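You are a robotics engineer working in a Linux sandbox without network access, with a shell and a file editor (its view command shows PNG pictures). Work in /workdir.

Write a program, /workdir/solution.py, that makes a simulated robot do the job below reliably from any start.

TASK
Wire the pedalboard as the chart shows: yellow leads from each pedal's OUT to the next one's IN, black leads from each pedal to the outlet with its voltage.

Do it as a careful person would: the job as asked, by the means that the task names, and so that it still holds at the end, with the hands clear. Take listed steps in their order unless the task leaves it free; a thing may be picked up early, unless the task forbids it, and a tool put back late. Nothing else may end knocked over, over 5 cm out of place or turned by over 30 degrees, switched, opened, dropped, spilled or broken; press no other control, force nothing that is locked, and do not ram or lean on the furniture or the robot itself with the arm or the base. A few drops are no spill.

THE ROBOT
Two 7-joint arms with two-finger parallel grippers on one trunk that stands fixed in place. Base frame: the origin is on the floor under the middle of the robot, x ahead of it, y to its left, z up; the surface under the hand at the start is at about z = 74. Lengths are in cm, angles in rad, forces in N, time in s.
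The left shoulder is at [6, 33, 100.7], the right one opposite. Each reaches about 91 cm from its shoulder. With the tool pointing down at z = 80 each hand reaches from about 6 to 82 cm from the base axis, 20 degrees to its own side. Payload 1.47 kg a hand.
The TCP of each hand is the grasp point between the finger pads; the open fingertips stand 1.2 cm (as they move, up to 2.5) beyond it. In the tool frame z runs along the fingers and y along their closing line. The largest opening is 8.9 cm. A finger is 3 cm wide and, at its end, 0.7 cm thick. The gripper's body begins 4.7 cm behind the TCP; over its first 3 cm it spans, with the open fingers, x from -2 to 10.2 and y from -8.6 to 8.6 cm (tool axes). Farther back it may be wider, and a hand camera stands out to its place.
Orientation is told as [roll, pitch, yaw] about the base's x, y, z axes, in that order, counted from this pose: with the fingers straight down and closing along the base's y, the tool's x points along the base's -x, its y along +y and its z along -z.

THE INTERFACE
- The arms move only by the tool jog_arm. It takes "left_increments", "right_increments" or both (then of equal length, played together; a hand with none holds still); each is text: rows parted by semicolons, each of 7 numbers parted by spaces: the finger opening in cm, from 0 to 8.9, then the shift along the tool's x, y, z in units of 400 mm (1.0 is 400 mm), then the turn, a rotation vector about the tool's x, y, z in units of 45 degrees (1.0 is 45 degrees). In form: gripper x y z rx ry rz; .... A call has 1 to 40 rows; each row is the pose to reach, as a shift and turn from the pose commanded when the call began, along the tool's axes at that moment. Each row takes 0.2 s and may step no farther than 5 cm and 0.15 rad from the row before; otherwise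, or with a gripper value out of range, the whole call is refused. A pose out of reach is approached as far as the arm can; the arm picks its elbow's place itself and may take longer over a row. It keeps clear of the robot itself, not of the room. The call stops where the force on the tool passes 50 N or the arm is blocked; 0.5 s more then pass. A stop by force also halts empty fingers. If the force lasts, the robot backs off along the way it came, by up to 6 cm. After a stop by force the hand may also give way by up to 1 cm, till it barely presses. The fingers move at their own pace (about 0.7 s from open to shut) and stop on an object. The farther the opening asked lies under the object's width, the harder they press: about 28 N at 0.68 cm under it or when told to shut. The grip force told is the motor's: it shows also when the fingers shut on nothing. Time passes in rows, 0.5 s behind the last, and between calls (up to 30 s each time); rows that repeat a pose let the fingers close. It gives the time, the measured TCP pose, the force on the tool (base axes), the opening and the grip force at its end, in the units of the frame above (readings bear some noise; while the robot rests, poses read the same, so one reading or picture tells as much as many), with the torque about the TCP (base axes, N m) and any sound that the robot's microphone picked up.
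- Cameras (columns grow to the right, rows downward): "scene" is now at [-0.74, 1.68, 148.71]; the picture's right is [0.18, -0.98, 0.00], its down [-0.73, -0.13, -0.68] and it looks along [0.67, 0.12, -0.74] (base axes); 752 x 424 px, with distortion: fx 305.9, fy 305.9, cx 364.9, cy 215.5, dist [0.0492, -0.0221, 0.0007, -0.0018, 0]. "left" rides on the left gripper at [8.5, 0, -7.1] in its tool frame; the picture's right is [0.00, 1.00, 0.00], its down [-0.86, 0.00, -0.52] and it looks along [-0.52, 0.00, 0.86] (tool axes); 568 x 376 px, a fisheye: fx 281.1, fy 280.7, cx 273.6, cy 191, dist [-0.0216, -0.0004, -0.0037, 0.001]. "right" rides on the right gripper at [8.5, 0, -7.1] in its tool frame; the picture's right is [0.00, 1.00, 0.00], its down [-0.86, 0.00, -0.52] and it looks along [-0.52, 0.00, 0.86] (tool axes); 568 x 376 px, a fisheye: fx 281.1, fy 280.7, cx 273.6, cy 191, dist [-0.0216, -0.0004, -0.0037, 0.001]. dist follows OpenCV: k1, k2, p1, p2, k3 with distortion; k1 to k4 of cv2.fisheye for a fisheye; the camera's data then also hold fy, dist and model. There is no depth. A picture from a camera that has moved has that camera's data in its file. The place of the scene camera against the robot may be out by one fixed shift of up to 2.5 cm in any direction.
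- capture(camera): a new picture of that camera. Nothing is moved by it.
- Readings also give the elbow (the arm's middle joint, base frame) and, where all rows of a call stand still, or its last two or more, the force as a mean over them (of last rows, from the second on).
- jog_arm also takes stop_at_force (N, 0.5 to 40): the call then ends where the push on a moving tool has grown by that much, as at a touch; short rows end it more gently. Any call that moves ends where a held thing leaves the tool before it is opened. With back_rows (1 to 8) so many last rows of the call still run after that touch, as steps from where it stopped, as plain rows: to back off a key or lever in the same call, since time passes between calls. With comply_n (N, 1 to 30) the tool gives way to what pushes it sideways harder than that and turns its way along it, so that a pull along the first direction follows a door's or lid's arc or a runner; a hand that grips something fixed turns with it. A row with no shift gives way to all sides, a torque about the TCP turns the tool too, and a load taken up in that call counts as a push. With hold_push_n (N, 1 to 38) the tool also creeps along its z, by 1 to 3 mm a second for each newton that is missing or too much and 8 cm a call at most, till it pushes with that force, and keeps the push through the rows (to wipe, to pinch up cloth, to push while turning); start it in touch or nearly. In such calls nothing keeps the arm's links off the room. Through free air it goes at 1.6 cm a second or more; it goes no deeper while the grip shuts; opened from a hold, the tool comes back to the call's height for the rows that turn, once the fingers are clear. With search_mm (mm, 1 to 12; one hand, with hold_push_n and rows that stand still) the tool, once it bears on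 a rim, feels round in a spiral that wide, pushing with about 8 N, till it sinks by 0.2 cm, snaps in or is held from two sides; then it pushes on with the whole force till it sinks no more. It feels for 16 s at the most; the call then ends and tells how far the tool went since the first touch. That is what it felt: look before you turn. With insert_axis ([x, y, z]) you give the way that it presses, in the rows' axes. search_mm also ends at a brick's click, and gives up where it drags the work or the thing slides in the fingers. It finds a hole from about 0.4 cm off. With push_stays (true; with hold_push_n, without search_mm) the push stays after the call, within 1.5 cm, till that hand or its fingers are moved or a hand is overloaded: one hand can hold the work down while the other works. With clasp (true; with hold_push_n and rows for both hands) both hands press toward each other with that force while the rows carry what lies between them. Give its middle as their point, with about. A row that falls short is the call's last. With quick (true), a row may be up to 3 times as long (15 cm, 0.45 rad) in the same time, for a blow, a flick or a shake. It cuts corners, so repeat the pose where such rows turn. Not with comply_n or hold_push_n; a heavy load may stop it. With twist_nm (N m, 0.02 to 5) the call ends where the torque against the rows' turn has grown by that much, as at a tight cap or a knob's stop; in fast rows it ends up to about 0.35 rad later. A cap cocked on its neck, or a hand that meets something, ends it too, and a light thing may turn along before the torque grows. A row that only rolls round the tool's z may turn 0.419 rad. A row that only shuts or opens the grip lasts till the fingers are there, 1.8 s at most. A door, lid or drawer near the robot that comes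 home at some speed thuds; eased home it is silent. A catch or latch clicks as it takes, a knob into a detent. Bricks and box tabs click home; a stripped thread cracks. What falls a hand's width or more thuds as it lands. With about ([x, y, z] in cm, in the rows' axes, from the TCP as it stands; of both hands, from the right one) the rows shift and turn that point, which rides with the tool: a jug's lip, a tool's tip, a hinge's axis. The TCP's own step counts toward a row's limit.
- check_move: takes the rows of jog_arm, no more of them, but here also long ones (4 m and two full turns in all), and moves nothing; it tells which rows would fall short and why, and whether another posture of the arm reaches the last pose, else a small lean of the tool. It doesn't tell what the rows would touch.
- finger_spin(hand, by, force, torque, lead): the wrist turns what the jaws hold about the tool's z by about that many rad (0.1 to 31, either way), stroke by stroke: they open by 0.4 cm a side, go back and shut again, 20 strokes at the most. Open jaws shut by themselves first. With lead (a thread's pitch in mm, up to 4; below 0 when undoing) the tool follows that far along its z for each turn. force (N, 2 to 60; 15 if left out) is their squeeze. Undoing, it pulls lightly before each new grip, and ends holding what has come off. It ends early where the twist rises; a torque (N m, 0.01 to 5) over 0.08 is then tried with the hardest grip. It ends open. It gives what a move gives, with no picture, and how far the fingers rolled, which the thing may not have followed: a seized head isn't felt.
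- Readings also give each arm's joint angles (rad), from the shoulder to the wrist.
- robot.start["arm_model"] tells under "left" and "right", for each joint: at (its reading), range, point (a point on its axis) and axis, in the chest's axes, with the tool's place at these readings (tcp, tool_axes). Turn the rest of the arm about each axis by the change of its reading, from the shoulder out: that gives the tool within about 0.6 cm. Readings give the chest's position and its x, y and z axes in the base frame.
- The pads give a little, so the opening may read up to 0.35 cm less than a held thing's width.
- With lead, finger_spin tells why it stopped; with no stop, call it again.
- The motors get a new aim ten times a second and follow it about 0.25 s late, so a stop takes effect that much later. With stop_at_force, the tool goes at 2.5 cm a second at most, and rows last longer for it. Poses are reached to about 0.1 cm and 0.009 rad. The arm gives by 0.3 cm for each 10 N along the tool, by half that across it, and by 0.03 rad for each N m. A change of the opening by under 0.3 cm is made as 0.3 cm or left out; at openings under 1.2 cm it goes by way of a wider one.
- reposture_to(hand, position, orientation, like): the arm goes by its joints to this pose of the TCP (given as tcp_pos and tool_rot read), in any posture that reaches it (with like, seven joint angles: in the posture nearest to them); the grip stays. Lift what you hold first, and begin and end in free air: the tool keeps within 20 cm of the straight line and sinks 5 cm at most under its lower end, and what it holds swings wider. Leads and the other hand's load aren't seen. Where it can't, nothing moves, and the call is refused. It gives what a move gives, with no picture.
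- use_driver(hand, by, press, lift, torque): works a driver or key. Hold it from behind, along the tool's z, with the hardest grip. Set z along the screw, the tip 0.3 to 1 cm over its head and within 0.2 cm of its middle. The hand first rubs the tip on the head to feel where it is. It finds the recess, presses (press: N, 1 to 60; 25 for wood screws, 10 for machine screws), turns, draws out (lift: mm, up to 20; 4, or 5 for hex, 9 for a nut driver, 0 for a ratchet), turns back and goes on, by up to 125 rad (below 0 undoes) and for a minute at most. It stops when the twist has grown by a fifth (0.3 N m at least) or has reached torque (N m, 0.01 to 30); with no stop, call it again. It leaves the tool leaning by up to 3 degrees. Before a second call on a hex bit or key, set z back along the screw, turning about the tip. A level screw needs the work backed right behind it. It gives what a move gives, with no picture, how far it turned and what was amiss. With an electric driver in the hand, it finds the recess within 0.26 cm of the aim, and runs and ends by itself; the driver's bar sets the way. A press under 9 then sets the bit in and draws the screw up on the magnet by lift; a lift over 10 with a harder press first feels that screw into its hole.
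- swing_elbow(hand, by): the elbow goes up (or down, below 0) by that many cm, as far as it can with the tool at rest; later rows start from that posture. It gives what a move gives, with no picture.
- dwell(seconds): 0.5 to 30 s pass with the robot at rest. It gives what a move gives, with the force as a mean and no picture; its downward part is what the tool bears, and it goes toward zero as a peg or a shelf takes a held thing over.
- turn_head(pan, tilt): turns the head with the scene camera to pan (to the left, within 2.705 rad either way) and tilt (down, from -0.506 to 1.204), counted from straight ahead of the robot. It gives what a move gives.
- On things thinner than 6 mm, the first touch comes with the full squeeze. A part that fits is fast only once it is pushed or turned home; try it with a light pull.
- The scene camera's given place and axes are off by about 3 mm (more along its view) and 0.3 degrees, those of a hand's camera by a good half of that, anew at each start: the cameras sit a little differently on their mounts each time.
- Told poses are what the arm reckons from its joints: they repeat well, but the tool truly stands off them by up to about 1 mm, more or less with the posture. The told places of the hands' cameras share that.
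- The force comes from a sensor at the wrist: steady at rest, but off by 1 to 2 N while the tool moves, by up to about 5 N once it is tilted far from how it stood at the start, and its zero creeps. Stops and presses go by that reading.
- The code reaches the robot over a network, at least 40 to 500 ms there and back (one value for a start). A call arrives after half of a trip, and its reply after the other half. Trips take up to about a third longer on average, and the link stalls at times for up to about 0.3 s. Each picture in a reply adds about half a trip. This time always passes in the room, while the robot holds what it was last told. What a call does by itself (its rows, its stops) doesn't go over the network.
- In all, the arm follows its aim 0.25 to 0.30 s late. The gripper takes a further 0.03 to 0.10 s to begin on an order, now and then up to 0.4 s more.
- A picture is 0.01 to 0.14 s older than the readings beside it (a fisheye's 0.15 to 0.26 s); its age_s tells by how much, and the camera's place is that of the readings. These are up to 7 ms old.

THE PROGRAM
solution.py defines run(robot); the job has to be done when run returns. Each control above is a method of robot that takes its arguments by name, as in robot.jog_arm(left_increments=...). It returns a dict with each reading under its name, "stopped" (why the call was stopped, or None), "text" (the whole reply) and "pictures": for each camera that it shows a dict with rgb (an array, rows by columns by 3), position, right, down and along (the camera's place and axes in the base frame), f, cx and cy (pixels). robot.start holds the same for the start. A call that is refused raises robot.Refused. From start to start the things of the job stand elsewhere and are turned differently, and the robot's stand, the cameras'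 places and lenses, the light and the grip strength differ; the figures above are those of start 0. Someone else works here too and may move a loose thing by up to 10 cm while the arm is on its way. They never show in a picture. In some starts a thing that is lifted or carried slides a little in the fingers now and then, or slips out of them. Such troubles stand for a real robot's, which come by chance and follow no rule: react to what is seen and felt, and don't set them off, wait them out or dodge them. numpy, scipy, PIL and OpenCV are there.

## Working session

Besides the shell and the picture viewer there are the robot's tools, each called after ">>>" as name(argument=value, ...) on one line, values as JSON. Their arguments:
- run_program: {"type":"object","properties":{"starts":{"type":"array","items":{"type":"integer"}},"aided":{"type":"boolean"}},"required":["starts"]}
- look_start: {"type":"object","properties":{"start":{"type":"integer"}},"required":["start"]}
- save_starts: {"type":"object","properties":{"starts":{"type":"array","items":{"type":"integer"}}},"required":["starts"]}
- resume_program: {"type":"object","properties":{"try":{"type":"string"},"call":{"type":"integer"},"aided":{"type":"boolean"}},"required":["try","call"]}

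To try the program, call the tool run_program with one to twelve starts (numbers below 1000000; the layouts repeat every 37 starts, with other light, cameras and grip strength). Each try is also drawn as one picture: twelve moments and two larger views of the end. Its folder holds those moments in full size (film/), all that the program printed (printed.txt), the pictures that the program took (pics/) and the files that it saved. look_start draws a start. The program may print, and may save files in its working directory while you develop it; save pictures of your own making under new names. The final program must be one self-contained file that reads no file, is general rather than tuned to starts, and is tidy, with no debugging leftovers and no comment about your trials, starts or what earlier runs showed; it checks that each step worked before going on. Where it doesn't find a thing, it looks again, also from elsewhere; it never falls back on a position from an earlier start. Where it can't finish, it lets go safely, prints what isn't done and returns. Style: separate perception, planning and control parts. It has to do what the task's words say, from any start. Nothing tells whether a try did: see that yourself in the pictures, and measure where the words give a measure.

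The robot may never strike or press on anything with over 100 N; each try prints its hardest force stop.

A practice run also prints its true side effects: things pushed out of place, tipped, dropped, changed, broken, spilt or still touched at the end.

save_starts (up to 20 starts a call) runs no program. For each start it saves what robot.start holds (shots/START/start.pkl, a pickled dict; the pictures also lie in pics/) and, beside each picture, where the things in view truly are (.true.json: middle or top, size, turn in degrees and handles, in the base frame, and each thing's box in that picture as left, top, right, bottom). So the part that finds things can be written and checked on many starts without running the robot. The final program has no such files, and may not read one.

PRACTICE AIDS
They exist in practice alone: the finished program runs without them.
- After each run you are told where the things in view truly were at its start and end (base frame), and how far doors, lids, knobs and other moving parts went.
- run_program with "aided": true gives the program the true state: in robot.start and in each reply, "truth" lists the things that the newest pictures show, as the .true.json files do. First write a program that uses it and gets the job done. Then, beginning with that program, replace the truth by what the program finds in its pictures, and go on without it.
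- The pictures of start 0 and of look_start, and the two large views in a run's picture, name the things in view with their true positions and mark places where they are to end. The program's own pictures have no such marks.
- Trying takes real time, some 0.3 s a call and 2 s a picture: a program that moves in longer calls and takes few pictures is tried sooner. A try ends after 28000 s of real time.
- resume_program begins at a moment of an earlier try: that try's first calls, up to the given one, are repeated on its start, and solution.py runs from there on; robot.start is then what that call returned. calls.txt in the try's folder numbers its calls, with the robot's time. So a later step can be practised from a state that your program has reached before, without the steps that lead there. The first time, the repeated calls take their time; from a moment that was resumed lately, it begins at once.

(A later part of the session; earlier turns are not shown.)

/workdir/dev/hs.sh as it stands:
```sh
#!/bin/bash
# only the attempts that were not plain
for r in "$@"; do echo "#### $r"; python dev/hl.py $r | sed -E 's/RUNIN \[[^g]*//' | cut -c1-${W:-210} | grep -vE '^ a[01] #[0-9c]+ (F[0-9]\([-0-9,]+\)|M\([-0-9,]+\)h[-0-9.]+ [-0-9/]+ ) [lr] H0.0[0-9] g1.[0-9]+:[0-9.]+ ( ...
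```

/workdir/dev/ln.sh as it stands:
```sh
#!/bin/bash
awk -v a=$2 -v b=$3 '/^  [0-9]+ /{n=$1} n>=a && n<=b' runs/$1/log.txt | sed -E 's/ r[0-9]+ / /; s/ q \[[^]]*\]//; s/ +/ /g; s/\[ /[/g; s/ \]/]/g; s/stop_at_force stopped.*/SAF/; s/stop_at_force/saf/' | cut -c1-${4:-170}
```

>>> run_program(starts=[281,284,280,232,203,252,241,198])

```text
start 281: the program ran to its end; ended at 470 s after 197 calls; force stops 0; side effects: pb power0 a on the floor; pb power0 b on the floor; picture: runs/046_start281/film.png
truly, at the start (base frame, cm): patch lead middle [46.7, 27.4, 74.3]; patch plug middle [40.9, 35.0, 74.7], turned 6.0 degrees; patch plug middle [44.5, 36.7, 74.7], turned -11.0 degrees; patch lead middle [45.3, 3.0, 74.3]; patch plug middle [40.4, 11.2, 74.7], turned 0.0 degrees; patch plug middle [44.2, 12.5, 74.7], turned -18.0 degrees; patch lead middle [53.2, -16.5, 74.3]; patch plug middle [50.8, -8.6, 74.7], turned 16.0 degrees; patch plug middle [54.5, -7.0, 74.7], turned -148.0 degrees; power lead middle [66.9, 51.6, 74.2]; power plug middle [57.8, 47.0, 74.6], turned 100.0 degrees; power plug middle [56.8, 50.9, 74.6], turned 101.0 degrees; power lead middle [66.7, 41.7, 74.3]; power plug middle [56.9, 39.3, 74.6], turned 75.0 degrees; power plug middle [56.7, 43.3, 74.6], turned -23.0 degrees; power lead middle [65.6, -21.0, 74.2]
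truly, at the end (base frame, cm): patch lead middle [46.7, 27.4, 74.3]; patch plug middle [40.9, 35.0, 74.7], turned 6.0 degrees; patch plug middle [44.5, 36.7, 74.7], turned -11.0 degrees; patch lead middle [44.6, 5.3, 74.3]; patch plug middle [43.1, 14.7, 74.7], turned -174.0 degrees; patch plug middle [44.5, 14.5, 74.7], turned -6.0 degrees; patch lead middle [53.2, -16.5, 74.3]; patch plug middle [50.8, -8.6, 74.7], turned 4.0 degrees; patch plug middle [54.5, -7.0, 74.7], turned -147.0 degrees; power lead middle [52.5, 19.5, 75.3]; power plug middle [44.0, 6.1, 74.7], turned -61.0 degrees; power plug middle [59.1, 30.4, 78.7], turned 90.0 degrees; power lead middle [48.3, 13.0, 75.8]; power plug middle [45.3, 2.9, 74.7], turned -27.0 degrees; power plug middle [59.1, 12.7, 78.7], turned -55.0 degrees; power lead middle [55.3, -28.3, 74.2]
Not done: the patch lead from FUZZ OUT to PHASER IN.
Not done: the patch lead from PHASER OUT to DELAY IN.
Not done: the patch lead from DELAY OUT to REVERB IN.
Not done: the power lead from REVERB 24V to POWER 24V.
Not done: the power lead from PHASER 18V to POWER 18V.
Not done: the power lead from DELAY 12V to POWER 12V.

start 284: the program ran to its end; ended at 430 s after 166 calls; force stops 0; side effects: none; picture: runs/046_start284/film.png
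truly, at the start (base frame, cm): patch lead middle [42.5, 22.3, 74.3]; patch plug middle [44.8, 31.6, 74.7], turned -45.0 degrees; patch plug middle [48.4, 29.9, 74.7], turned -62.0 degrees; patch lead middle [60.3, -6.3, 74.3]; patch plug middle [58.2, 3.1, 74.7], turned -21.0 degrees; patch plug middle [62.2, 3.1, 74.7], turned -31.0 degrees; patch lead middle [41.3, -21.1, 74.3]; patch plug middle [41.0, -11.6, 74.7], turned -29.0 degrees; patch plug middle [44.9, -12.3, 74.7], turned -47.0 degrees; power lead middle [56.1, 37.1, 74.3]; power plug middle [46.0, 38.0, 74.6], turned 56.0 degrees; power plug middle [47.1, 41.8, 74.6], turned -42.0 degrees; power lead middle [68.3, 27.1, 74.2]; power plug middle [59.3, 22.5, 74.6], turned 76.0 degrees; power plug middle [58.2, 26.4, 74.6], turned 38.0 degrees; power lead middle [64.6, -13.6, 74.3]
truly, at the end (base frame, cm): patch lead middle [42.6, 21.7, 74.3]; patch plug middle [44.7, 31.3, 74.7], turned -71.0 degrees; patch plug middle [49.1, 28.8, 74.7], turned -59.0 degrees; patch lead middle [60.3, -6.3, 74.3]; patch plug middle [58.2, 3.1, 74.7], turned -21.0 degrees; patch plug middle [62.2, 3.1, 74.7], turned -31.0 degrees; patch lead middle [41.3, -21.1, 74.3]; patch plug middle [41.0, -11.6, 74.7], turned -29.0 degrees; patch plug middle [44.9, -12.3, 74.7], turned -47.0 degrees; power lead middle [60.3, 13.2, 77.0]; power plug middle [66.3, 14.9, 78.7], turned 92.0 degrees; power plug middle [66.2, 7.7, 78.7], turned -79.0 degrees; power lead middle [58.8, 15.0, 76.3]; power plug middle [66.3, 4.6, 78.7], turned -91.0 degrees; power plug middle [66.3, 25.4, 78.7], turned 108.0 degrees; power lead middle [64.6, -13.6, 74.3]
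Not done: the patch lead from FUZZ OUT to PHASER IN.
Not done: the patch lead from PHASER OUT to DELAY IN.
Not done: the patch lead from DELAY OUT to REVERB IN.
Not done: the power lead from REVERB 24V to POWER 24V.
Not done: the power lead from DELAY 12V to POWER 12V.

start 280: the program ran to its end; ended at 355 s after 180 calls; force stops 0; side effects: none; picture: runs/046_start280/film.png
truly, at the start (base frame, cm): patch lead middle [33.6, 32.1, 74.3]; patch plug middle [35.9, 41.4, 74.7], turned -45.0 degrees; patch plug middle [39.4, 39.6, 74.7], turned -62.0 degrees; patch lead middle [45.0, 7.2, 74.3]; patch plug middle [38.3, 14.1, 74.7], turned 10.0 degrees; patch plug middle [41.7, 16.2, 74.7], turned 0.0 degrees; patch lead middle [42.5, -10.0, 74.3]; patch plug middle [39.6, -2.4, 74.7], turned 20.0 degrees; patch plug middle [43.1, -0.4, 74.7], turned -35.0 degrees; power lead middle [59.2, 52.4, 74.3]; power plug middle [49.2, 51.6, 74.6], turned 65.0 degrees; power plug middle [49.7, 55.6, 74.6], turned -33.0 degrees; power lead middle [63.4, 46.0, 74.3]; power plug middle [53.4, 44.4, 74.6], turned 70.0 degrees; power plug middle [53.5, 48.4, 74.6], turned -28.0 degrees; power lead middle [54.4, -14.1, 74.2]
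truly, at the end (base frame, cm): patch lead middle [33.6, 32.1, 74.3]; patch plug middle [35.9, 41.4, 74.7], turned -45.0 degrees; patch plug middle [39.4, 39.6, 74.7], turned -62.0 degrees; patch lead middle [45.1, 12.8, 77.7]; patch plug middle [53.0, 21.6, 78.7], turned 92.0 degrees; patch plug middle [53.1, 4.2, 78.7], turned 114.0 degrees; patch lead middle [44.7, -1.4, 78.0]; patch plug middle [53.1, -2.3, 78.7], turned 107.0 degrees; patch plug middle [53.1, -6.3, 78.7], turned -92.0 degrees; power lead middle [59.2, 52.4, 74.3]; power plug middle [49.2, 51.6, 74.6], turned 65.0 degrees; power plug middle [49.7, 55.6, 74.6], turned -33.0 degrees; power lead middle [63.4, 46.0, 74.3]; power plug middle [53.4, 44.4, 74.6], turned 70.0 degrees; power plug middle [53.5, 48.4, 74.6], turned -28.0 degrees; power lead middle [53.8, -14.9, 74.2]
Not done: the patch lead from FUZZ OUT to PHASER IN.
Not done: the power lead from FUZZ 9V to POWER 9V.
Not done: the power lead from REVERB 24V to POWER 24V.
Not done: the power lead from PHASER 18V to POWER 18V.
Not done: the power lead from DELAY 12V to POWER 12V.

start 232: the program ran to its end; ended at 418 s after 189 calls; force stops 0; side effects: none; picture: runs/046_start232/film.png
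truly, at the start (base frame, cm): patch lead middle [45.4, 14.9, 74.3]; patch plug middle [47.5, 24.2, 74.7], turned -44.0 degrees; patch plug middle [51.1, 22.5, 74.7], turned -62.0 degrees; patch lead middle [58.8, 3.2, 74.3]; patch plug middle [57.5, 12.7, 74.7], turned -27.0 degrees; patch plug middle [61.5, 12.4, 74.7], turned -34.0 degrees; patch lead middle [55.2, -14.2, 74.4]; patch plug middle [55.8, -6.3, 74.7], turned -66.0 degrees; patch plug middle [59.8, -5.9, 74.7], turned -7.0 degrees; power lead middle [64.6, 42.3, 74.3]; power plug middle [54.5, 42.8, 74.6], turned -70.0 degrees; power plug middle [55.5, 46.7, 74.6], turned -87.0 degrees; power lead middle [71.8, 38.2, 74.4]; power plug middle [62.7, 33.6, 74.6], turned -72.0 degrees; power plug middle [61.6, 38.0, 74.6], turned -87.0 degrees; power lead middle [68.0, -16.1, 74.2]
truly, at the end (base frame, cm): patch lead middle [45.4, 14.9, 74.3]; patch plug middle [47.5, 24.2, 74.7], turned -44.0 degrees; patch plug middle [51.1, 22.5, 74.7], turned -62.0 degrees; patch lead middle [61.0, 8.0, 77.7]; patch plug middle [68.9, 16.7, 78.7], turned 91.0 degrees; patch plug middle [68.9, -0.7, 78.7], turned -100.0 degrees; patch lead middle [60.7, -6.4, 77.7]; patch plug middle [68.9, -7.1, 78.7], turned -98.0 degrees; patch plug middle [68.8, -11.1, 78.7], turned -95.0 degrees; power lead middle [64.6, 42.3, 74.3]; power plug middle [54.5, 42.8, 74.6], turned -70.0 degrees; power plug middle [55.5, 46.7, 74.6], turned -87.0 degrees; power lead middle [71.8, 38.2, 74.4]; power plug middle [62.7, 33.6, 74.6], turned -72.0 degrees; power plug middle [61.6, 38.0, 74.6], turned -87.0 degrees; power lead middle [67.4, -17.2, 74.3]
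Not done: the patch lead from FUZZ OUT to PHASER IN.
Not done: the power lead from FUZZ 9V to POWER 9V.
Not done: the power lead from REVERB 24V to POWER 24V.
Not done: the power lead from PHASER 18V to POWER 18V.
Not done: the power lead from DELAY 12V to POWER 12V.

start 203: the program ran to its end; ended at 362 s after 183 calls; force stops 0; side effects: none; picture: runs/046_start203/film.png
truly, at the start (base frame, cm): patch lead middle [42.1, 21.2, 74.3]; patch plug middle [44.6, 30.4, 74.7], turned -46.0 degrees; patch plug middle [48.2, 28.6, 74.7], turned -63.0 degrees; patch lead middle [52.7, 3.2, 74.3]; patch plug middle [53.7, 12.7, 74.7], turned -37.0 degrees; patch plug middle [57.5, 11.5, 74.7], turned -54.0 degrees; patch lead middle [50.4, -22.1, 74.3]; patch plug middle [47.9, -12.8, 74.7], turned -16.0 degrees; patch plug middle [51.9, -12.6, 74.7], turned -33.0 degrees; power lead middle [60.8, 44.2, 74.3]; power plug middle [51.0, 46.5, 74.6], turned 47.0 degrees; power plug middle [52.6, 50.1, 74.6], turned -50.0 degrees; power lead middle [65.3, 36.4, 74.2]; power plug middle [56.6, 30.9, 74.6], turned 99.0 degrees; power plug middle [55.7, 34.8, 74.6], turned -76.0 degrees; power lead middle [68.6, -23.1, 74.3]
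truly, at the end (base frame, cm): patch lead middle [42.1, 21.2, 74.3]; patch plug middle [44.6, 30.4, 74.7], turned -46.0 degrees; patch plug middle [48.2, 28.6, 74.7], turned -63.0 degrees; patch lead middle [55.8, 8.5, 77.7]; patch plug middle [64.1, 16.9, 78.7], turned 89.0 degrees; patch plug middle [63.4, -0.5, 78.7], turned 119.0 degrees; patch lead middle [53.8, -8.5, 77.7]; patch plug middle [63.1, -6.9, 78.7], turned -100.0 degrees; patch plug middle [63.0, -10.9, 78.7], turned -93.0 degrees; power lead middle [60.8, 44.2, 74.3]; power plug middle [51.0, 46.5, 74.6], turned 47.0 degrees; power plug middle [52.6, 50.1, 74.6], turned -50.0 degrees; power lead middle [65.3, 36.4, 74.2]; power plug middle [56.6, 30.9, 74.6], turned 99.0 degrees; power plug middle [55.7, 34.8, 74.6], turned -76.0 degrees; power lead middle [68.6, -23.1, 74.3]
Not done: the patch lead from FUZZ OUT to PHASER IN.
Not done: the power lead from FUZZ 9V to POWER 9V.
Not done: the power lead from REVERB 24V to POWER 24V.
Not done: the power lead from PHASER 18V to POWER 18V.
Not done: the power lead from DELAY 12V to POWER 12V.

start 252: the program ran to its end; ended at 362 s after 175 calls; force stops 0; side effects: none; picture: runs/046_start252/film.png
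truly, at the start (base frame, cm): patch lead middle [49.1, 26.9, 74.3]; patch plug middle [49.8, 34.8, 74.7], turned -27.0 degrees; patch plug middle [53.8, 34.2, 74.7], turned -30.0 degrees; patch lead middle [46.5, 14.1, 74.3]; patch plug middle [44.1, 23.4, 74.7], turned -47.0 degrees; patch plug middle [48.1, 23.5, 74.8], turned -75.0 degrees; patch lead middle [53.1, -2.1, 74.3]; patch plug middle [52.4, 7.4, 74.7], turned -27.0 degrees; patch plug middle [56.4, 6.8, 74.7], turned -45.0 degrees; power lead middle [57.3, 52.1, 74.3]; power plug middle [47.2, 51.8, 74.6], turned 69.0 degrees; power plug middle [47.9, 55.7, 74.6], turned -63.0 degrees; power lead middle [64.7, 41.4, 74.3]; power plug middle [55.3, 45.2, 74.6], turned 42.0 degrees; power plug middle [57.5, 48.5, 74.6], turned -119.0 degrees; power lead middle [67.9, -3.8, 74.3]
truly, at the end (base frame, cm): patch lead middle [49.1, 26.9, 74.3]; patch plug middle [49.8, 34.8, 74.7], turned -37.0 degrees; patch plug middle [53.8, 34.2, 74.7], turned -84.0 degrees; patch lead middle [58.7, 18.6, 77.6]; patch plug middle [67.0, 27.1, 78.7], turned 88.0 degrees; patch plug middle [66.2, 9.6, 78.7], turned 89.0 degrees; patch lead middle [56.5, 1.7, 77.8]; patch plug middle [65.8, 3.2, 78.7], turned -135.0 degrees; patch plug middle [65.7, -0.8, 78.7], turned -94.0 degrees; power lead middle [57.3, 52.1, 74.3]; power plug middle [47.2, 51.8, 74.6], turned 69.0 degrees; power plug middle [47.9, 55.7, 74.6], turned -63.0 degrees; power lead middle [64.7, 41.4, 74.3]; power plug middle [55.3, 45.2, 74.6], turned 42.0 degrees; power plug middle [57.5, 48.5, 74.6], turned -119.0 degrees; power lead middle [67.7, -3.8, 74.3]
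Not done: the patch lead from FUZZ OUT to PHASER IN.
Not done: the power lead from FUZZ 9V to POWER 9V.
Not done: the power lead from REVERB 24V to POWER 24V.
Not done: the power lead from PHASER 18V to POWER 18V.
Not done: the power lead from DELAY 12V to POWER 12V.

start 241: the program ran to its end; ended at 381 s after 184 calls; force stops 0; side effects: none; picture: runs/046_start241/film.png
truly, at the start (base frame, cm): patch lead middle [39.2, 25.3, 74.3]; patch plug middle [39.5, 34.8, 74.7], turned -33.0 degrees; patch plug middle [43.4, 33.8, 74.7], turned -51.0 degrees; patch lead middle [51.9, -14.0, 74.3]; patch plug middle [50.9, -4.4, 74.7], turned -29.0 degrees; patch plug middle [54.9, -4.9, 74.7], turned -36.0 degrees; patch lead middle [44.0, -22.8, 74.3]; patch plug middle [44.0, -13.2, 74.7], turned -36.0 degrees; patch plug middle [47.9, -14.1, 74.7], turned -42.0 degrees; power lead middle [72.0, 43.2, 74.3]; power plug middle [62.6, 39.6, 74.6], turned 82.0 degrees; power plug middle [61.9, 43.6, 74.6], turned -16.0 degrees; power lead middle [63.2, 33.2, 74.2]; power plug middle [55.2, 27.1, 74.6], turned 116.0 degrees; power plug middle [53.4, 30.7, 74.6], turned -23.0 degrees; power lead middle [59.5, -26.2, 74.3]
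truly, at the end (base frame, cm): patch lead middle [39.2, 25.3, 74.3]; patch plug middle [39.5, 34.8, 74.7], turned -33.0 degrees; patch plug middle [43.4, 33.8, 74.7], turned -51.0 degrees; patch lead middle [51.0, 3.2, 77.7]; patch plug middle [58.9, 11.7, 78.7], turned 100.0 degrees; patch plug middle [58.9, -5.7, 78.7], turned -91.0 degrees; patch lead middle [49.7, -14.0, 77.5]; patch plug middle [58.9, -12.1, 78.7], turned 99.0 degrees; patch plug middle [58.9, -16.1, 78.7], turned -91.0 degrees; power lead middle [72.0, 43.2, 74.3]; power plug middle [62.6, 39.6, 74.6], turned 82.0 degrees; power plug middle [61.9, 43.6, 74.6], turned -16.0 degrees; power lead middle [63.2, 33.2, 74.2]; power plug middle [55.2, 27.1, 74.6], turned 116.0 degrees; power plug middle [53.4, 30.7, 74.6], turned -23.0 degrees; power lead middle [58.9, -27.7, 74.3]
Not done: the patch lead from FUZZ OUT to PHASER IN.
Not done: the power lead from FUZZ 9V to POWER 9V.
Not done: the power lead from REVERB 24V to POWER 24V.
Not done: the power lead from PHASER 18V to POWER 18V.
Not done: the power lead from DELAY 12V to POWER 12V.

start 198: the program ran to its end; ended at 371 s after 170 calls; force stops 0; side effects: none; picture: runs/046_start198/film.png
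truly, at the start (base frame, cm): patch lead middle [59.5, 11.9, 74.3]; patch plug middle [52.7, 18.6, 74.7], turned 14.0 degrees; patch plug middle [56.0, 20.8, 74.7], turned -3.0 degrees; patch lead middle [49.9, -2.9, 74.3]; patch plug middle [51.6, 6.5, 74.7], turned -41.0 degrees; patch plug middle [55.3, 5.0, 74.7], turned -58.0 degrees; patch lead middle [58.5, -21.2, 74.3]; patch plug middle [54.8, -12.3, 74.7], turned -8.0 degrees; patch plug middle [58.7, -11.6, 74.7], turned -24.0 degrees; power lead middle [58.3, 38.6, 74.3]; power plug middle [48.2, 39.4, 74.6], turned 56.0 degrees; power plug middle [49.3, 43.2, 74.6], turned -90.0 degrees; power lead middle [64.8, 28.9, 74.3]; power plug middle [55.6, 31.5, 74.6], turned 53.0 degrees; power plug middle [57.5, 35.0, 74.6], turned -113.0 degrees; power lead middle [64.2, -25.6, 74.4]
truly, at the end (base frame, cm): patch lead middle [59.5, 11.9, 74.3]; patch plug middle [52.7, 18.6, 74.7], turned 14.0 degrees; patch plug middle [56.0, 20.8, 74.7], turned -3.0 degrees; patch lead middle [60.9, 3.1, 77.7]; patch plug middle [69.0, 11.7, 78.7], turned 90.0 degrees; patch plug middle [68.6, -5.8, 78.7], turned 96.0 degrees; patch lead middle [59.4, -13.8, 77.0]; patch plug middle [68.5, -12.2, 78.7], turned 154.0 degrees; patch plug middle [68.4, -16.2, 78.7], turned -94.0 degrees; power lead middle [58.3, 38.6, 74.3]; power plug middle [48.2, 39.4, 74.6], turned 56.0 degrees; power plug middle [49.3, 43.2, 74.6], turned -90.0 degrees; power lead middle [64.8, 28.9, 74.3]; power plug middle [55.6, 31.5, 74.6], turned 53.0 degrees; power plug middle [57.5, 35.0, 74.6], turned -113.0 degrees; power lead middle [54.6, -36.4, 75.0]
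Not done: the patch lead from FUZZ OUT to PHASER IN.
Not done: the power lead from FUZZ 9V to POWER 9V.
Not done: the power lead from REVERB 24V to POWER 24V.
Not done: the power lead from PHASER 18V to POWER 18V.
Not done: the power lead from DELAY 12V to POWER 12V.
```

```bash
cd /workdir; W=230 dev/hs.sh $(ls runs | grep ^046_); grep -n -E "SETUP|MIXED|ANEW|MATES|FIRST|LINK|LANDING|SETDOWN" runs/046_start281/log.txt runs/046_start284/log.txt | cut -c1-260
```

```text
#### 046_start198
 #0c3 ORDER 6 [('FUZZ OUT', 17), ('PHASER OUT', 2), ('DELAY OUT', 
== DELAY OUT, REVERB IN
 a0 #11c82 F4(-13,-16) r H0.00 g1.40:2.18 SLIDE 6.40 g1.40:2.18 SNAP
 a1 #15c115 M- M(-1,-16)h0.4 2/23  nograsp TUG(-7,-17>-17,-29)
 a2 #18c129 M(-11,-30)h-1.4 2/24  r H0.00 g1.40:2.24 g1.40:2.16 SNAP END
#### 046_start203
 #0c3 ORDER 6 [('FUZZ OUT', 21), ('PHASER OUT', 3), ('DELAY OUT', 
== DELAY OUT, REVERB IN
 a1 #15c118 M(-2,-20)h-0.2 2/23  nograsp TUG(-7,-19>-13,-25)
 a2 #17c131 M(-1,-20)h-0.3 2/23  nograsp TUG(-10,-19>-17,-23)
 a3 #19c143 M(-12,-28)h-1.4 2/23  r H0.00 g1.40:2.19 g1.40:2.21 SNAP END
#### 046_start232
 #0c3 ORDER 6 [('FUZZ OUT', 16), ('PHASER OUT', 4), ('DELAY OUT', 
== DELAY OUT, REVERB IN
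 a1 #15c117 M(-4,-21)h-0.4 4/21  nograsp TUG(-8,-15>-13,-25)
 a2 #17c129 M(-10,-26)h-0.6 3/22  r H0.42 
 a3 #19c136 M(-10,-26)h-0.6 3/22  r TUG(-13,-17>-17,-22)
 a4 #21c148 M(-16,-25)h-1.2 3/22  r H0.00 g1.41:2.40 g1.41:2.46 SNAP END
#### 046_start241
 #0c3 ORDER 6 [('FUZZ OUT', 31), ('PHASER OUT', -9), ('DELAY OUT',
== DELAY OUT, REVERB IN
 a1 #15c116 M(-1,-18)h0.0 2/23  nograsp TUG(-7,-18>-18,-25)
 a2 #17c129 M(-1,-19)h-0.0 2/23  nograsp TUG(-12,-19>-18,-20)
 a3 #19c141 M(-15,-27)h-1.6 2/24  r H0.00 g1.41:2.38 g1.41:2.33 SNAP END
#### 046_start252
 #0c3 ORDER 6 [('FUZZ OUT', 15), ('PHASER OUT', 3), ('DELAY OUT', 
== DELAY OUT, REVERB IN
 a1 #15c117 M- M(-2,-17)h0.1 2/23  nograsp TUG(-12,-18>-17,-21)
 a2 #18c133 M(-12,-27)h-1.4 2/23  r H0.00 g1.40:2.23 g1.40:2.26 SNAP END
#### 046_start280
 #0c3 ORDER 6 [('FUZZ OUT', 28), ('PHASER OUT', 2), ('DELAY OUT', 
== DELAY OUT, REVERB IN
 a1 #15c118 M(-3,-20)h0.0 3/20  r Hnone
 a2 #17c125 M(-3,-20)h-3.0 21/4 M(-3,-20)h-0.2 3/22  nograsp TUG(-9,-15>-13,-25)
 a3 #21c141 M(-9,-25)h-0.8 2/23  r H0.26 g1.40:2.25 g1.40:2.34 SNAP END
#### 046_start281
 #0c3 SETUP ('FUZZ 9V', 'POWER 9V') F4(-4,35) nograsp TUG(-5,35>-8,38) SETUP ('FUZZ 9V', 'POWER 9V') F4(-7,38) l H0.00 g1.33:2.20 hoist THUD@31 LANDING [-15. -6.] g1.15:2.28 DROOP 0.28 0.00 SNAP SETUP ('POWER 9V', 'PHASER 18V') F6
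== PHASER 18V, POWER 18V
 a0 #20c126 F2(-17,-3)notwin l H0.13 
 a1 #24c137 F2(-16,-3)notwin l H0.15 
 a2 #28c150 F2(-17,-3)notwin l TUG(-21,-3>-14,-2)
 a3 #32c166 F3(-17,-2)notwin l H0.27 g1.15:NO
 a4 #35c179 F3(-17,9)notwin l Hnone
 a5 #37c186 F3(-16,9)notwin l Hnone END
#### 046_start284
 #0c3 SETUP ('FUZZ 9V', 'POWER 9V') F4(-10,23) l H0.00 g1.20:2.21 hoist HAUL LANDING [-19. -4.] g1.20:2.10 DROOP 0.16 0.00 SNAP SETUP ('POWER 9V', 'PHASER 18V') F3(-20,39) l H0.00 RUNIN [[0.0, 0.0, 0.0], [0.03, 2.4, 0.0], [0.05, 3
== PHASER 18V, POWER 18V
 a0 #10c86 F2(-17,31) l H0.04 g1.15:2.32 g1.15:2.27 DROOP 0.20 0.00 SNAP
 a1 #14c122 M(-18,1)h-1.5 174/0 M(-18,1)h-1.5 146/0 M(-18,1)h-1.5 198/0 M(-18,1)h-1.5 211/0  l H0.00 g1.20:2.14 g1.20:2.07 DROOP 0.20 0.00 SNAP END
runs/046_start281/log.txt:9:SETUP ('FUZZ 9V', 'POWER 9V')
runs/046_start281/log.txt:13:FIRST 4 [-3.84 35.19] -3.11 twin [-3.74 31.19] cost 8.22 None [8.2, 8.2, 8.4, 8.4]
runs/046_start281/log.txt:26:SETUP ('FUZZ 9V', 'POWER 9V')
runs/046_start281/log.txt:29:FIRST 4 [-6.88 37.94] -3.12 twin [-3.81 31.16] cost 7.23 ('left', 'FUZZ 9V', np.float64(0.008403361344537815), np.True_) [7.2, 8.4, 8.5, 9.7]
runs/046_start281/log.txt:46:LANDING [-15.  -6.]
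runs/046_start281/log.txt:79:SETUP ('POWER 9V', 'PHASER 18V')
runs/046_start281/log.txt:88:FIRST 6 [ -5.33 -28.51] -2.77 twin [ -3.99 -32.33] cost 15.71 None [15.7]
runs/046_start281/log.txt:102:SETUP ('POWER 9V', 'PHASER 18V')
runs/046_start281/log.txt:112:FIRST 6 [-15.39 -30.53] -2.78 twin [-15.61 -37.2 ] cost 14.25 ('right', 'POWER 9V', np.float64(0.09243697478991597), np.True_) [14.2]
runs/046_start281/log.txt:128:LANDING [-19. -22.]
runs/046_start281/log.txt:167:LINK ('PHASER 18V', 'POWER 18V') attempt 0 empty ['PHASER 18V', 'POWER 18V']
runs/046_start281/log.txt:175:FIRST 2 [-16.51  -3.27] -2.02 twin None cost 6.77 ('left', 'PHASER 18V', np.float64(0.20168067226890757), np.True_) [6.8]
runs/046_start281/log.txt:183:LINK ('PHASER 18V', 'POWER 18V') attempt 1 empty ['PHASER 18V', 'POWER 18V']
runs/046_start281/log.txt:190:FIRST 2 [-16.5   -3.25] -2.01 twin None cost 7.76 ('left', 'PHASER 18V', np.float64(0.20168067226890757), np.True_) [7.8]
runs/046_start281/log.txt:200:LINK ('PHASER 18V', 'POWER 18V') attempt 2 empty ['PHASER 18V', 'POWER 18V']
runs/046_start281/log.txt:207:FIRST 2 [-16.55  -3.16] -2.02 twin None cost 8.76 ('left', 'PHASER 18V', np.float64(0.20588235294117646), np.True_) [8.8]
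runs/046_start281/log.txt:220:LINK ('PHASER 18V', 'POWER 18V') attempt 3 empty ['PHASER 18V', 'POWER 18V']
runs/046_start281/log.txt:223:FIRST 3 [-16.84  -2.07] -1.89 twin None cost 14.87 ('left', 'PHASER 18V', np.float64(0.226890756302521), np.True_) [14.9, 16.4]
runs/046_start281/log.txt:238:LINK ('PHASER 18V', 'POWER 18V') attempt 4 empty ['PHASER 18V', 'POWER 18V']
runs/046_start281/log.txt:241:FIRST 3 [-16.52   8.92] -2.49 twin None cost 6.33 ('left', 'PHASER 18V', np.float64(0.1134453781512605), np.True_) [6.3, 11.8]
runs/046_start281/log.txt:248:LINK ('PHASER 18V', 'POWER 18V') attempt 5 empty ['PHASER 18V', 'POWER 18V']
runs/046_start281/log.txt:251:FIRST 3 [-16.49   9.01] -2.50 twin None cost 8.65 ('left', 'PHASER 18V', np.float64(0.08823529411764706), np.True_) [8.7, 11.9]
runs/046_start281/log.txt:258:LINK ('FUZZ 9V', 'POWER 9V') attempt 0 empty []
runs/046_start284/log.txt:9:SETUP ('FUZZ 9V', 'POWER 9V')
runs/046_start284/log.txt:13:FIRST 4 [-9.5  23.28] -2.85 twin [-8.39 19.45] cost 4.51 ('left', 'FUZZ 9V', np.float64(0.0), np.True_) [4.5, 4.5, 7.5, 9.5]
runs/046_start284/log.txt:34:LANDING [-19.  -4.]
runs/046_start284/log.txt:71:SETUP ('POWER 9V', 'PHASER 18V')
runs/046_start284/log.txt:74:FIRST 3 [-20.39  38.99] 2.85 twin [-21.57  35.1 ] cost 7.61 ('left', 'POWER 9V', np.float64(0.0), np.True_) [7.6, 9.6]
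runs/046_start284/log.txt:121:LINK ('PHASER 18V', 'POWER 18V') attempt 0 empty ['PHASER 18V', 'POWER 18V']
runs/046_start284/log.txt:124:FIRST 2 [-17.28  31.22] 1.67 twin [-17.83   1.18] cost 4.33 ('left', 'PHASER 18V', np.float64(0.06722689075630252), np.True_) [4.3, 5.5]
runs/046_start284/log.txt:173:LINK ('PHASER 18V', 'POWER 18V') attempt 1 empty ['POWER 18V']
runs/046_start284/log.txt:176:  MATES 35.50 expected 0 [([-17.9, 1.3], -1.5, 0.99, 173.7, 0.0)]
runs/046_start284/log.txt:179:  MATES 34.00 expected 0 [([-17.8, 1.3], -1.5, 0.98, 145.6, 0.0)]
runs/046_start284/log.txt:182:  MATES 35.50 expected 0 [([-18.0, 1.4], -1.5, 1.0, 197.9, 0.0), ([-12.1, -21.1], -2.3, 0.91, 910.4, -16.1)]
runs/046_start284/log.txt:185:  MATES 35.50 expected 0 [([-18.0, 1.4], -1.5, 0.99, 211.0, 0.0)]
runs/046_start284/log.txt:233:LINK ('PHASER 18V', 'POWER 18V') attempt 2 empty []
runs/046_start284/log.txt:234:LINK ('FUZZ 9V', 'POWER 9V') attempt 0 empty []
```

```bash
cd /workdir; dev/ln.sh 046_start281 24 36 200; python -m dev.t_f -24,22,14,56 046s281:2 3 4 5 045s281:27 29 30 029s22:27 ; cp v/a.png v/b.png; python -m dev.t_f -32,8,-10,50 046s284:6 10 14
```

```text
 25 l jog4 t60 [52.14 45.89 78.66] err [-0.12 -0. -0.01] h3.17/3.17 tilt0.105 F [-0.3 -0.1 0.3] gap 2.41 
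 26 l jog9 t62 [54.65 45.91 76.82] err [-0.01 -0.06 -0.1] h3.17/3.17 tilt0.098 F [-0.2 0.1 0.] gap 2.41 saf 
 27 l jog2 t64 [54.69 45.99 76.75] err [0.03 0.02 0.08] h3.17/3.17 tilt0.098 F [-0.1 0. 0.2] gap 2.41 saf 
 28 l jog1 t65 [54.69 45.99 76.74] err [0. 0. -0.01] h3.17/3.17 tilt0.098 F [0. 0.1 0.3] gap 1.33 
 [shot 6 call 29]
HOLD 1.33 [2.22 0. 2.37] [-0.02 0.16]
 30 l jog15 t69 [54.77 46.02 83.99] err [0.08 0.03 -0.01] h3.17/3.17 tilt0.098 F [-0.1 0.1 -0.1] gap 1.33 saf 
CARRY hoist True
 31 l jog40 t78 [43.28 43.43 91.53] err [0.02 -0.07 0.03] h3.17/3.17 tilt0.098 F [-0.1 0.4 -0.2] gap 1.18 saf heard: thud, thud
 32 l jog40 t87 [42.73 37.24 110.24] err [0.08 -0.03 -0.01] h3.17/3.17 tilt0.098 F [0.1 0.4 -0.5] gap 1.18 saf 
 33 l jog8 t89 [42.53 36.07 113.99] err [0. 0.04 -0.01] h3.17/3.17 tilt0.098 F [0.1 0.2 -0.2] gap 1.18 saf 
LANDING [-15. -6.]
 34 l jog40 t98 [44.28 16.25 113.92] err [-0.04 -0.09 -0.08] h1.34/1.33 tilt0.389 F [-0.1 -0.1 0.2] gap 1.18 saf 
 35 l jog32 t105 [45.59 2.16 114.03] err [-0.03 0.12 0.03] h0.01/0.00 tilt0.597 F [-0.1 0.1 -0.1] gap 1.18 saf 
 36 l jog40 t114 [50.86 18.39 104.33] err [0.12 -0.04 0.01] h-0.01/0.00 tilt0.307 F [0.1 0. 0.] gap 1.18 saf 
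```

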